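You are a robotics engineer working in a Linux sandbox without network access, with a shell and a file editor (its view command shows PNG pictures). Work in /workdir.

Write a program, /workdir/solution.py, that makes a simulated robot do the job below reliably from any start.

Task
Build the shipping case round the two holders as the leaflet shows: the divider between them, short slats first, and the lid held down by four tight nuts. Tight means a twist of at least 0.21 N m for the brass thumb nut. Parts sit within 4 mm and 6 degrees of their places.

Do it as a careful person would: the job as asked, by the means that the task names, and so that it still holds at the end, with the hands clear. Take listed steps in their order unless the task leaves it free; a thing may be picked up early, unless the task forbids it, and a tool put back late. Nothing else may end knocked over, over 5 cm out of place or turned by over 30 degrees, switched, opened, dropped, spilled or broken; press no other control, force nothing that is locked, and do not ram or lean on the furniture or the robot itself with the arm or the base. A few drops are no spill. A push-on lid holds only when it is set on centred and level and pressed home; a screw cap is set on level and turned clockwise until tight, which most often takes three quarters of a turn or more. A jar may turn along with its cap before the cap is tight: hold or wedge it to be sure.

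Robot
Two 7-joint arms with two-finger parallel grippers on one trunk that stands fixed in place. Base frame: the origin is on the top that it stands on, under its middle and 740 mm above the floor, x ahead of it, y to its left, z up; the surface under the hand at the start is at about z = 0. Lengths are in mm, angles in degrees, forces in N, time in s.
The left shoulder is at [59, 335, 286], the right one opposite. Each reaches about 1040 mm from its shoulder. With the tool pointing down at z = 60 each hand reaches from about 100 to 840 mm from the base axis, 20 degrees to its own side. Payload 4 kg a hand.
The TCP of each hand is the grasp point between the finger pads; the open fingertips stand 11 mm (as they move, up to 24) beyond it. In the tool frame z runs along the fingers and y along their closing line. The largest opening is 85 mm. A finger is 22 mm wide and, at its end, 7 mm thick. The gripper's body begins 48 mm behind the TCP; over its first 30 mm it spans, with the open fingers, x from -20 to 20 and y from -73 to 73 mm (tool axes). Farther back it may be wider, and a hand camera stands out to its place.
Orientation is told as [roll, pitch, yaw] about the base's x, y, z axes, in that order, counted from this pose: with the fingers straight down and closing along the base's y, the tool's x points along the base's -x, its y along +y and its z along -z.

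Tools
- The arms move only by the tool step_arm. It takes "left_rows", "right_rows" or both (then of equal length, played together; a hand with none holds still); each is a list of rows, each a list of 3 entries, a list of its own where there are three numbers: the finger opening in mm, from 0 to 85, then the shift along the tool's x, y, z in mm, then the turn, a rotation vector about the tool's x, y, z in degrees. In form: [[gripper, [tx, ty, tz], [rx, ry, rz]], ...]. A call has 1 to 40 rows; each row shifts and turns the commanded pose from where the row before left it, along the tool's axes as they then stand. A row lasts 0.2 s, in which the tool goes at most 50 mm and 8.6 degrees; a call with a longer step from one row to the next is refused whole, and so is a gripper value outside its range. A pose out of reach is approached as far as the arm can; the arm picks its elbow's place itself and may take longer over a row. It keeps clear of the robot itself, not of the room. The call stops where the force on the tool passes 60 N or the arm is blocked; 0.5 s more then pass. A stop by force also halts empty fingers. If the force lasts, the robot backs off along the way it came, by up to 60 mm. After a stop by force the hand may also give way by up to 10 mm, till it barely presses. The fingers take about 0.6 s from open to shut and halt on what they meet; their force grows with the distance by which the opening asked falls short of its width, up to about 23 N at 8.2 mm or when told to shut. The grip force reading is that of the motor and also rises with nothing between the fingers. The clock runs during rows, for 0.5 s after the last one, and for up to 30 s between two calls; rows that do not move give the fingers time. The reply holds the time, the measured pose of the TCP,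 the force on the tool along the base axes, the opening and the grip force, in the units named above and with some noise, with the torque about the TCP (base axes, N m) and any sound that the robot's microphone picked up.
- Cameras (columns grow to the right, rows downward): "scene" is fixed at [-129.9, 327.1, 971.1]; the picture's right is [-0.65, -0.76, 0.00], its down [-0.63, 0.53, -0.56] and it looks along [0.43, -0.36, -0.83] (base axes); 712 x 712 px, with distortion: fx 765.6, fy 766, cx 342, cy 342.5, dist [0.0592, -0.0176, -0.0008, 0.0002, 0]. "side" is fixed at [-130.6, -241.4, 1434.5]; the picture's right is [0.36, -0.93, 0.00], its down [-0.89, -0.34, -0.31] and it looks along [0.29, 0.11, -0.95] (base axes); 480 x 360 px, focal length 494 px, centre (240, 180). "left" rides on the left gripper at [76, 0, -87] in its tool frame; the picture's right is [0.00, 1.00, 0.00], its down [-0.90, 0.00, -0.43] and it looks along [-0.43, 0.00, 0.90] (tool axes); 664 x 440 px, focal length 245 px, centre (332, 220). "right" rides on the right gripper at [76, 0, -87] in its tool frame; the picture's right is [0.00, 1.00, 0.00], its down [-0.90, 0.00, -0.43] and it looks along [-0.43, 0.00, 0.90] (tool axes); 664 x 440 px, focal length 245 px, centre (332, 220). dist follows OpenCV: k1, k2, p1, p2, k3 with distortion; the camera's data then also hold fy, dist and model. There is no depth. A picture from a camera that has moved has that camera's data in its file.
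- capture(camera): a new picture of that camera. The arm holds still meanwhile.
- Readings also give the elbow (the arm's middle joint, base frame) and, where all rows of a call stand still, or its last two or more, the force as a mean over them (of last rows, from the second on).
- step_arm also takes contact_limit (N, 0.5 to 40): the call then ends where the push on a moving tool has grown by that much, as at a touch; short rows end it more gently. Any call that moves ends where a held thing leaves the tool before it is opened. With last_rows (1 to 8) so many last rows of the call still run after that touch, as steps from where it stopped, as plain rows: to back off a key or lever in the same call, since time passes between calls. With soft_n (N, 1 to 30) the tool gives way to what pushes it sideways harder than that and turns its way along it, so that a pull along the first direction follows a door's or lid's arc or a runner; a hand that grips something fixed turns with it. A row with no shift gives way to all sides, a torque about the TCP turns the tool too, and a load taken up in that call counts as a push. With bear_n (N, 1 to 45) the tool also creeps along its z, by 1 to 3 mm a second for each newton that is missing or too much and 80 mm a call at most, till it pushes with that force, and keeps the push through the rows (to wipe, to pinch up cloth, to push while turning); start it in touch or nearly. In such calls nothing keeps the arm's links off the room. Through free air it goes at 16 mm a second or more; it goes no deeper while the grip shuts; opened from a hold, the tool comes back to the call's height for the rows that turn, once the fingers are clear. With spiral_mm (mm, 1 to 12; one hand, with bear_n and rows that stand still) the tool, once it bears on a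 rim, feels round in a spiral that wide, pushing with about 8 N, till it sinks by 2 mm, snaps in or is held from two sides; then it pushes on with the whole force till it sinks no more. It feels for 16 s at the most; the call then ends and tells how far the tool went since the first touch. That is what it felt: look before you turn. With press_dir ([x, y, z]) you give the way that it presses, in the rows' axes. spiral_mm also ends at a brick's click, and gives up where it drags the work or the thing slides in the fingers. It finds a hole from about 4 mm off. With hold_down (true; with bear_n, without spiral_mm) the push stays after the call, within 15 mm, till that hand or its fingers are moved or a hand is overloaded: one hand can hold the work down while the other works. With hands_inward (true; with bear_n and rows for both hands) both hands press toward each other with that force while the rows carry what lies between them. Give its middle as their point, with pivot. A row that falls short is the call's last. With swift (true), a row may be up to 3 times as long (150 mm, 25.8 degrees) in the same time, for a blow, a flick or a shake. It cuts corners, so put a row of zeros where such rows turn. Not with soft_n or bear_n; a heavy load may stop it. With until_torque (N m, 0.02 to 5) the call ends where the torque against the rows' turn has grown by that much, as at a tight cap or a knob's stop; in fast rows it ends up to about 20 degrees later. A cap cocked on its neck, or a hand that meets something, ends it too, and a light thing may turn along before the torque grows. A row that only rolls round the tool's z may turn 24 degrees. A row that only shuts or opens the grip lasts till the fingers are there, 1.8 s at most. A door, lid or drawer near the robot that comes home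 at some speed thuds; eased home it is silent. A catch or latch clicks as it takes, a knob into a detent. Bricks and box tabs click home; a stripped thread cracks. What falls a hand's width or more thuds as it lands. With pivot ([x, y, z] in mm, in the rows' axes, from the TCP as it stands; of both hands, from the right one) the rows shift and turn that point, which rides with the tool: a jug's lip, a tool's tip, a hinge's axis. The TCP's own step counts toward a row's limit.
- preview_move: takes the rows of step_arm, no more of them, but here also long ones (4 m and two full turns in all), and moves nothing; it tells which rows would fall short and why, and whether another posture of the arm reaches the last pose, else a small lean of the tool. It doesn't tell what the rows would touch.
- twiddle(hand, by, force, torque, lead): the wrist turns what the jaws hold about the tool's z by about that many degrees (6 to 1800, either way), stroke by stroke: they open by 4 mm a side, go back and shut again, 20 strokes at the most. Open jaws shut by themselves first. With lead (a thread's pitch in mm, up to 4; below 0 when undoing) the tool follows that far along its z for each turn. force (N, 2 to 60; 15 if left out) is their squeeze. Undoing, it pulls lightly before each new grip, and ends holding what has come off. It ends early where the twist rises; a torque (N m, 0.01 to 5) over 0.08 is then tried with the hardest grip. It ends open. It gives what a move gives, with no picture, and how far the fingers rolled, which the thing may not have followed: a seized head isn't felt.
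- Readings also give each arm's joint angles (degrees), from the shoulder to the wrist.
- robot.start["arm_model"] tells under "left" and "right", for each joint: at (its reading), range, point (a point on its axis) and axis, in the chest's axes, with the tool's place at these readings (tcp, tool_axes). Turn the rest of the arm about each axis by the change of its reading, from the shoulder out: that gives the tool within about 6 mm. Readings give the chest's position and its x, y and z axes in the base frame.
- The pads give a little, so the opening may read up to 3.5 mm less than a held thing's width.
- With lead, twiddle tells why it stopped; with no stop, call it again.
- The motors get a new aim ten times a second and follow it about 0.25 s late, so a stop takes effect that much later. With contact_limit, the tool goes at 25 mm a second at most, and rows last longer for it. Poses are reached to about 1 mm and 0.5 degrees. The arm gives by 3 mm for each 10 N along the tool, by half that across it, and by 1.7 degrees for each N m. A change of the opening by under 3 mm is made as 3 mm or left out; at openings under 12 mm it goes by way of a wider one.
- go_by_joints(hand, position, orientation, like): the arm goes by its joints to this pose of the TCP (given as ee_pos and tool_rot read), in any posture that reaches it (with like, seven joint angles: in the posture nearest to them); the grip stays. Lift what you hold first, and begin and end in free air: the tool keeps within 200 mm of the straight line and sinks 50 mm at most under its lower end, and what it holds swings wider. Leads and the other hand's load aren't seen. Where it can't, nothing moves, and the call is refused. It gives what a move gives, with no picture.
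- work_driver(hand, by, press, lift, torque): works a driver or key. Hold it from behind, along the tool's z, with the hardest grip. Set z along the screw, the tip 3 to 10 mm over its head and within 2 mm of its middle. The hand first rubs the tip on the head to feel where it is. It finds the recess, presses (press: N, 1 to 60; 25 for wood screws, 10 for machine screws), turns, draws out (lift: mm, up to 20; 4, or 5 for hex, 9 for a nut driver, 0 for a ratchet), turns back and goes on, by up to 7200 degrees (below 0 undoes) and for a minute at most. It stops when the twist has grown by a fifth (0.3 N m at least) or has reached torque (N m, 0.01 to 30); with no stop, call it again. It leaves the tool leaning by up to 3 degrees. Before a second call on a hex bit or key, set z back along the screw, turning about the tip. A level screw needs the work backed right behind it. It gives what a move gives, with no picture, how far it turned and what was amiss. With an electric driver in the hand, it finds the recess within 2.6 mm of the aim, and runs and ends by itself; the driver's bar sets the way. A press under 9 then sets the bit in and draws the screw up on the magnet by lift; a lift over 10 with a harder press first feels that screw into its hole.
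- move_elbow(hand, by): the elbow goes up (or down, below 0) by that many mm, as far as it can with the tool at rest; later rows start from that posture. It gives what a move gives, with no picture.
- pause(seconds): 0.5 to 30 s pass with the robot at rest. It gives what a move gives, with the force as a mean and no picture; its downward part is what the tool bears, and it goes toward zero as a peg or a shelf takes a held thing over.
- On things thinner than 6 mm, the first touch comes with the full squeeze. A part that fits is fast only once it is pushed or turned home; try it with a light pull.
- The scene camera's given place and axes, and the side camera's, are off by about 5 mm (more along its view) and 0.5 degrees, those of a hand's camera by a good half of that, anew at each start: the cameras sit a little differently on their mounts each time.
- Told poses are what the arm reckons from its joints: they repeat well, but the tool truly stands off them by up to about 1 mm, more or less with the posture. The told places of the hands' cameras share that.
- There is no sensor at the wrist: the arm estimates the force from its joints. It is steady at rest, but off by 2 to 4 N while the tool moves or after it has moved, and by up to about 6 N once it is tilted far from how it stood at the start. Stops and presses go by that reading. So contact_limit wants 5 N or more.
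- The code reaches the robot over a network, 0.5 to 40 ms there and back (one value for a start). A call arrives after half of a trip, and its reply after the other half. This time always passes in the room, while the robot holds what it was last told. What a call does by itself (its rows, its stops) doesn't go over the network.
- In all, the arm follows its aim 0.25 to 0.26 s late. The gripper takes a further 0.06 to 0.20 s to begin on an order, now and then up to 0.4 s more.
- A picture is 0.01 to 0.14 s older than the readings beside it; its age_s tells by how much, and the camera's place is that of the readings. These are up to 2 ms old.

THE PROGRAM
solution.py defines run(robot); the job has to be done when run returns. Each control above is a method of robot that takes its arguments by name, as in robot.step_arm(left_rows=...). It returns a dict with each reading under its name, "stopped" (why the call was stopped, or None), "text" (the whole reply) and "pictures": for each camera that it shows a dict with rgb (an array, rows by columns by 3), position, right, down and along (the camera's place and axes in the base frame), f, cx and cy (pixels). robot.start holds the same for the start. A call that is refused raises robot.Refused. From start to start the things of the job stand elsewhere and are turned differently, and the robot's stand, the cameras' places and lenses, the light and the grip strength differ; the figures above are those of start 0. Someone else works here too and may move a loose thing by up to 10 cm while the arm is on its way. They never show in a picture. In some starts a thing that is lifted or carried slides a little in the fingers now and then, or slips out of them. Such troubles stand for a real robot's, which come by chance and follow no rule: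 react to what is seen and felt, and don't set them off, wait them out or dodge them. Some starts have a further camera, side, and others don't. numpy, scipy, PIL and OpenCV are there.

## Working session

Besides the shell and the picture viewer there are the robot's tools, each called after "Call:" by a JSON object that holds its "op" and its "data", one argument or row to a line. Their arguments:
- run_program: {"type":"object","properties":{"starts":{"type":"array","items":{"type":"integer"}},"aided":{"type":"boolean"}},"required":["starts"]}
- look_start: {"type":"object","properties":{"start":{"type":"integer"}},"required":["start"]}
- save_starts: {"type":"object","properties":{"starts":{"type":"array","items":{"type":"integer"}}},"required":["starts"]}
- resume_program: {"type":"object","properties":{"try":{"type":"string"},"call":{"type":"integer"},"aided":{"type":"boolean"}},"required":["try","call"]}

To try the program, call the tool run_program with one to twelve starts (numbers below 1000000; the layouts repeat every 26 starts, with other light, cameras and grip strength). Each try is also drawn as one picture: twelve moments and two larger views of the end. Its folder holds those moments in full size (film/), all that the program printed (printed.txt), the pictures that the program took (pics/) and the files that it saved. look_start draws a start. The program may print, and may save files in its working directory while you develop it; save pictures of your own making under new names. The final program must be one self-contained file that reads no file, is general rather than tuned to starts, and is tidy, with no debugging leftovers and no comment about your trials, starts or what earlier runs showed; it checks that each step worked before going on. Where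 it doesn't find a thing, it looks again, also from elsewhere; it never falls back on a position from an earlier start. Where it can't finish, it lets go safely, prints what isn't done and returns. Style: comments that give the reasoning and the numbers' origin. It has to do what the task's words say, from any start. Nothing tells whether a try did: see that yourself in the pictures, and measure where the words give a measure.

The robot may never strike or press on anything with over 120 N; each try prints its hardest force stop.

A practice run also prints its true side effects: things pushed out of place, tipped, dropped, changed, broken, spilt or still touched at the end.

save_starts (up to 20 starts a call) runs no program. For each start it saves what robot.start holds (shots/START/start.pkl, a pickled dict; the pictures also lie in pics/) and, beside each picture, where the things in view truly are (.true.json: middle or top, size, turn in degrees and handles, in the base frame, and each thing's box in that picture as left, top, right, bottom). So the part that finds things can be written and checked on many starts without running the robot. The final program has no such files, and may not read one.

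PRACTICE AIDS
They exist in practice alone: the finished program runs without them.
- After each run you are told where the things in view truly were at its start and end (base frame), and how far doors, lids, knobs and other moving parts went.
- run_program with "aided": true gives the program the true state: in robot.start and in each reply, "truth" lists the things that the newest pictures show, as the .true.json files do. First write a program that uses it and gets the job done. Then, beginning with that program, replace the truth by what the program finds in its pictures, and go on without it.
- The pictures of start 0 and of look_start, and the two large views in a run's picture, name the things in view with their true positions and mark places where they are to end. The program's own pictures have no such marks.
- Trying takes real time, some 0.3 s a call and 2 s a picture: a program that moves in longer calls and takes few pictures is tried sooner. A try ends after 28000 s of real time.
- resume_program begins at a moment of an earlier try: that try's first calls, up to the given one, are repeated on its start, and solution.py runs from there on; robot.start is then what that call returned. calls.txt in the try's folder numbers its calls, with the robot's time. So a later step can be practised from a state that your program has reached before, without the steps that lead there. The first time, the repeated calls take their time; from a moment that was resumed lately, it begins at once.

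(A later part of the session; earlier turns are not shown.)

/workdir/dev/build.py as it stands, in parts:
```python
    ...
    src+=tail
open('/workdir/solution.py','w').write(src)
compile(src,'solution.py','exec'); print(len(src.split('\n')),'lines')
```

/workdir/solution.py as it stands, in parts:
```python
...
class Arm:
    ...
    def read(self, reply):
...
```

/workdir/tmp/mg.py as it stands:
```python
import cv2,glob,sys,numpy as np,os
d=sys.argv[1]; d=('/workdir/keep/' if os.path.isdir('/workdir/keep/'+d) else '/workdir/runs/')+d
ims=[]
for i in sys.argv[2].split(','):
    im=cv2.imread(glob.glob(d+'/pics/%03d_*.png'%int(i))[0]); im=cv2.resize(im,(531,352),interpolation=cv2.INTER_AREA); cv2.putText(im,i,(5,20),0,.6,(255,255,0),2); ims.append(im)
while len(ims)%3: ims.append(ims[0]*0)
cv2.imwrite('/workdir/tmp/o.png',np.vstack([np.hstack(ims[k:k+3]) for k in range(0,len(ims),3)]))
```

View /workdir/tmp/o.png

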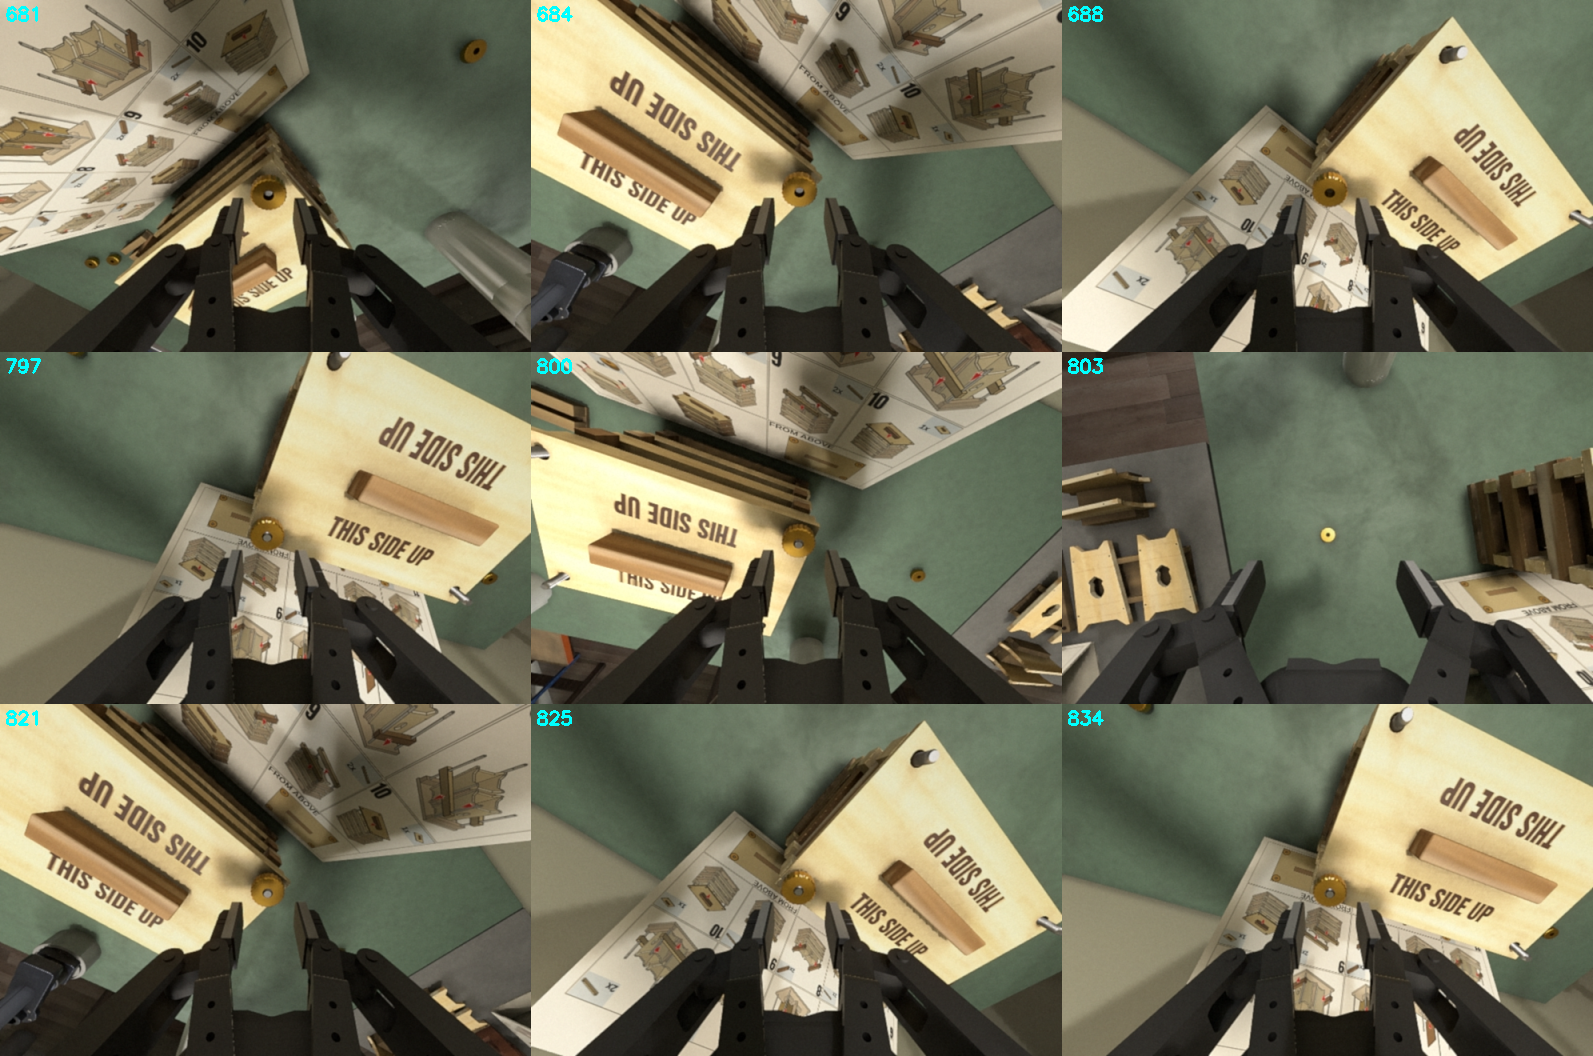

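```bash
cd /workdir && python3 tmp/mg.py 056_start161 855,858,957,960,981,984,997,1000,1336 && cp tmp/o.png tmp/o1.png && python3 - <<'EOF'
import cv2,glob,numpy as np,os
ims=[]
for s in range(160,172):
    fs=sorted(glob.glob(f'/workdir/runs/056_start{s}/pics/*.png'),key=lambda f:int(os.path.basename(f).split('_')[0]))
    im=cv2.resize(cv2.imread(fs[-2]),(531,352),interpolation=cv2.INTER_AREA); cv2.putText(im,str(s),(5,20),0,.6,(255,255,0),2); ims.append(im)
cv2.imwrite('/workdir/tmp/o2.png',np.vstack([np.hstack(ims[k:k+3]) for k in range(0,12,3)]))
EOF
```

```text
(no output)
```

View /workdir/tmp/o1.png

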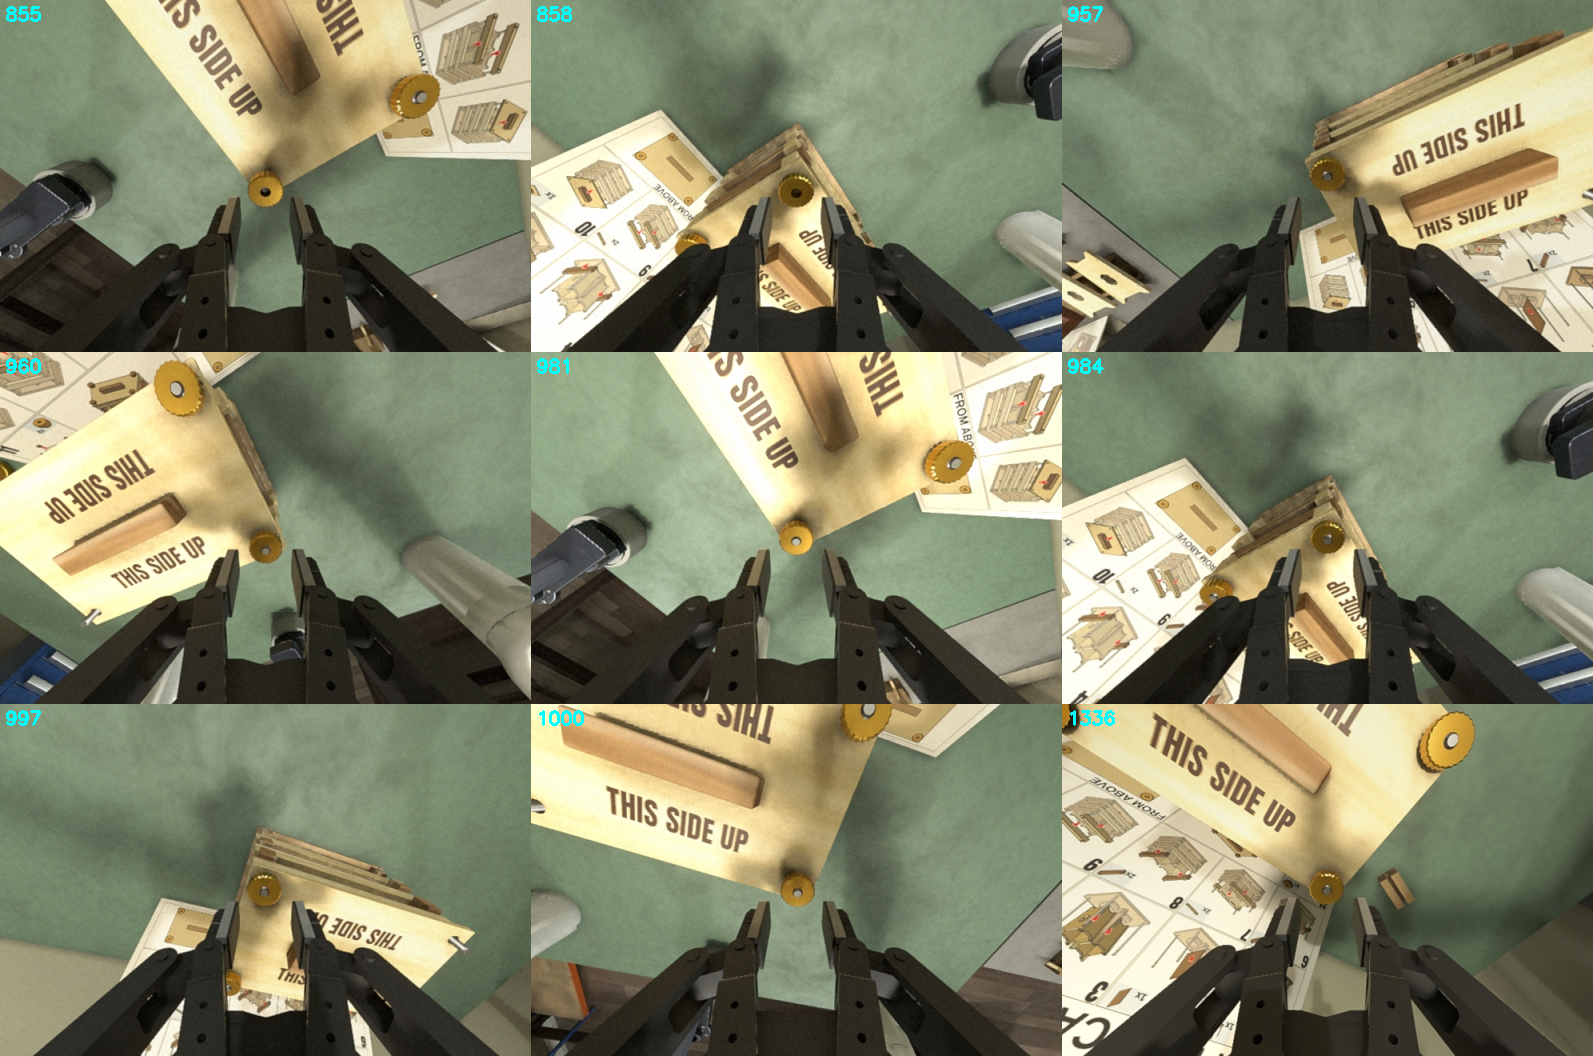

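View /workdir/tmp/o2.png

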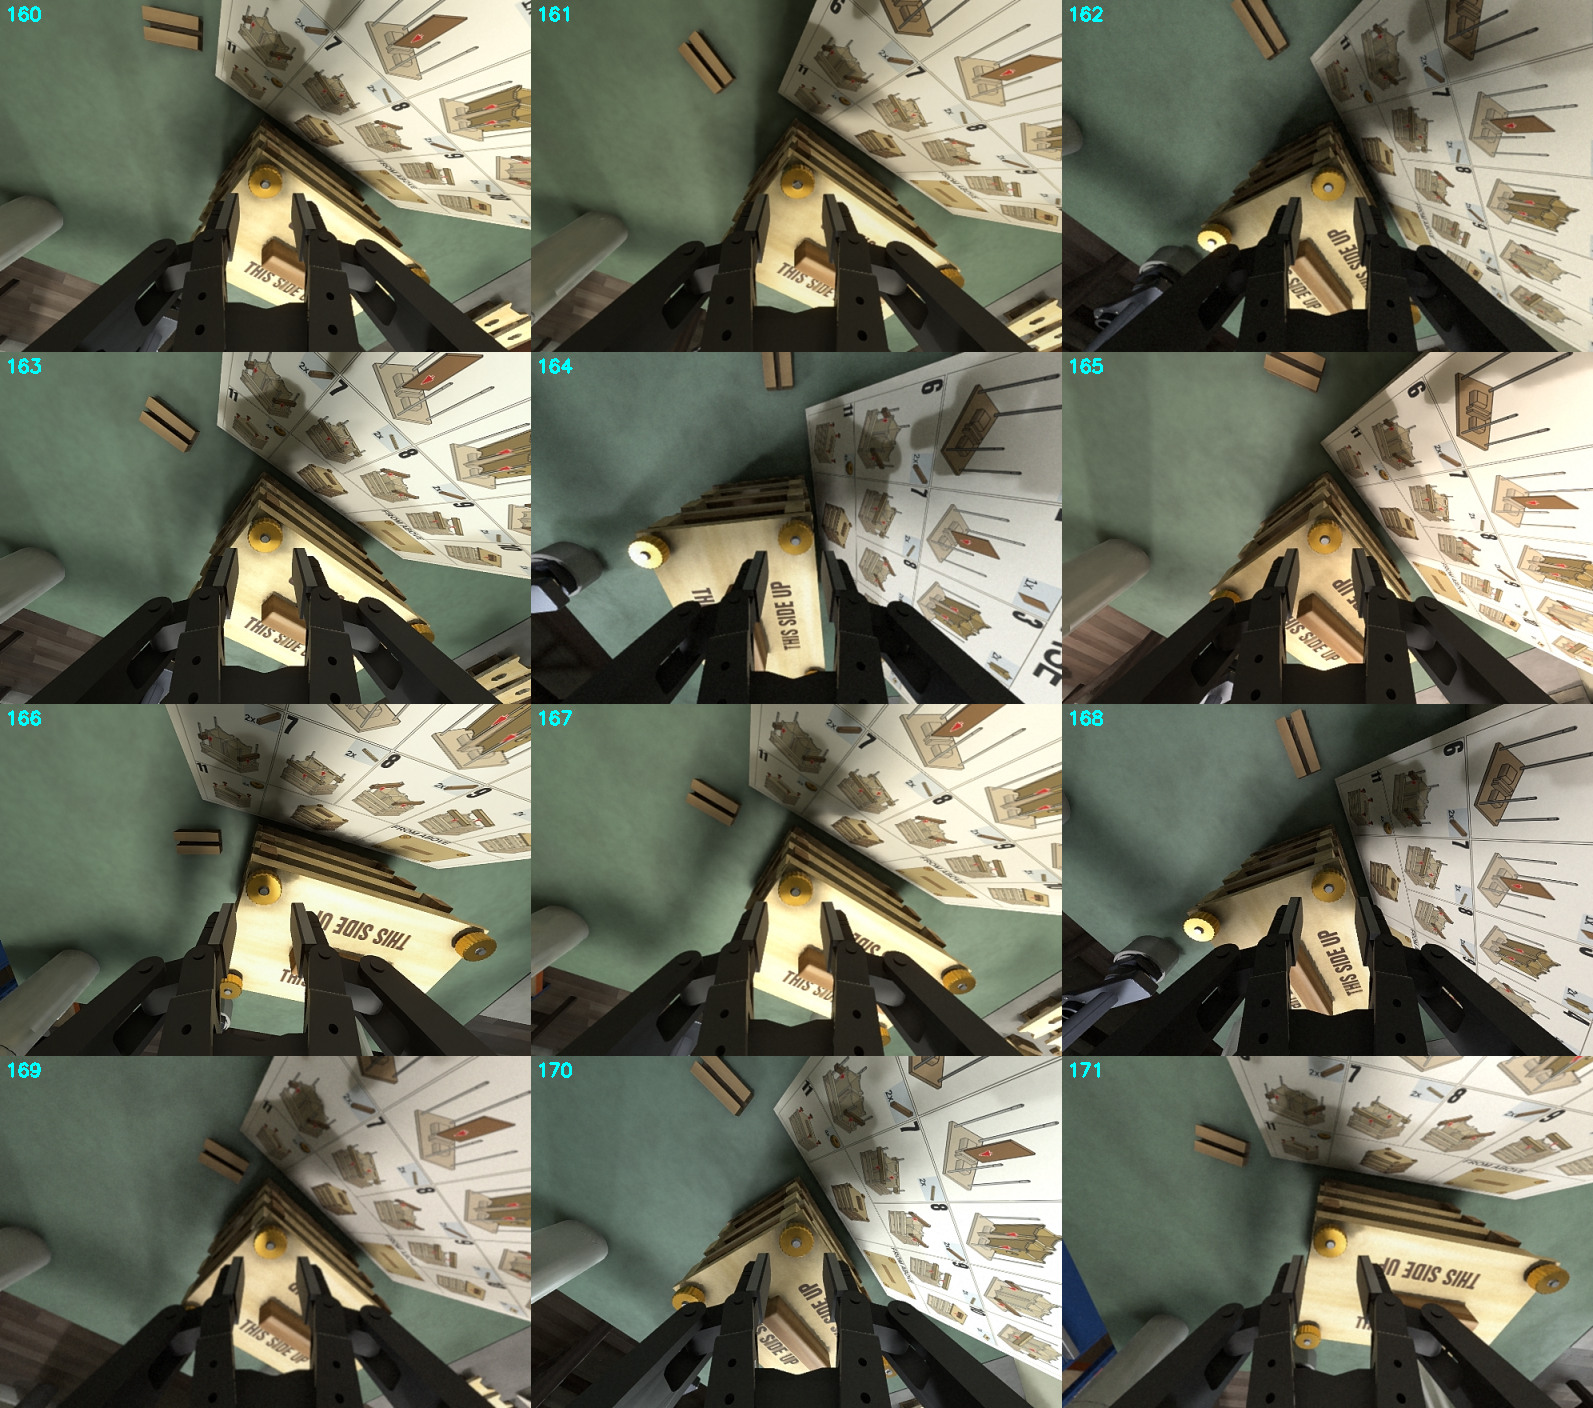

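```bash
cd /workdir && python3 - <<'EOF'
import ast,collections,re
src=open('solution.py').read(); t=ast.parse(src)
words=collections.Counter(re.findall(r'[A-Za-z_]\w*',re.sub(r'#.*','',src)))
defs=set()
for n in ast.walk(t):
    if isinstance(n,(ast.FunctionDef,ast.ClassDef)): defs.add(n.name)
    if isinstance(n,ast.Name) and isinstance(n.ctx,ast.Store): defs.add(n.id)
    if isinstance(n,ast.Attribute) and isinstance(n.ctx,ast.Store): defs.add(n.attr)
    if isinstance(n,ast.alias): defs.add((n.asname or n.name).split('.')[0])
print('used once:',[d for d in defs if words[d]<2])
for f in ast.walk(t):
    if isinstance(f,ast.FunctionDef):
        st={n.id for n in ast.walk(f) if isinstance(n,ast.Name) and isinstance(n.ctx,ast.Store)}|{a.arg for a in f.args.args}
        ld={n.id for n in ast.walk(f) if isinstance(n,ast.Name) and isinstance(n.ctx,ast.Load)}
        if st-ld-{'_','self'}: print(f.name,st-ld-{'_','self'})
print([l for l in src.split('\n') if re.search(r'\bopen\(|trial|debug|earlier run|start [0-9]|truth',l)])
EOF
cmp solution.py runs/056_start160/solution.py && echo same; rm -rf runs/054_* runs/055_*
```

```text
used once: []
[]
same
```

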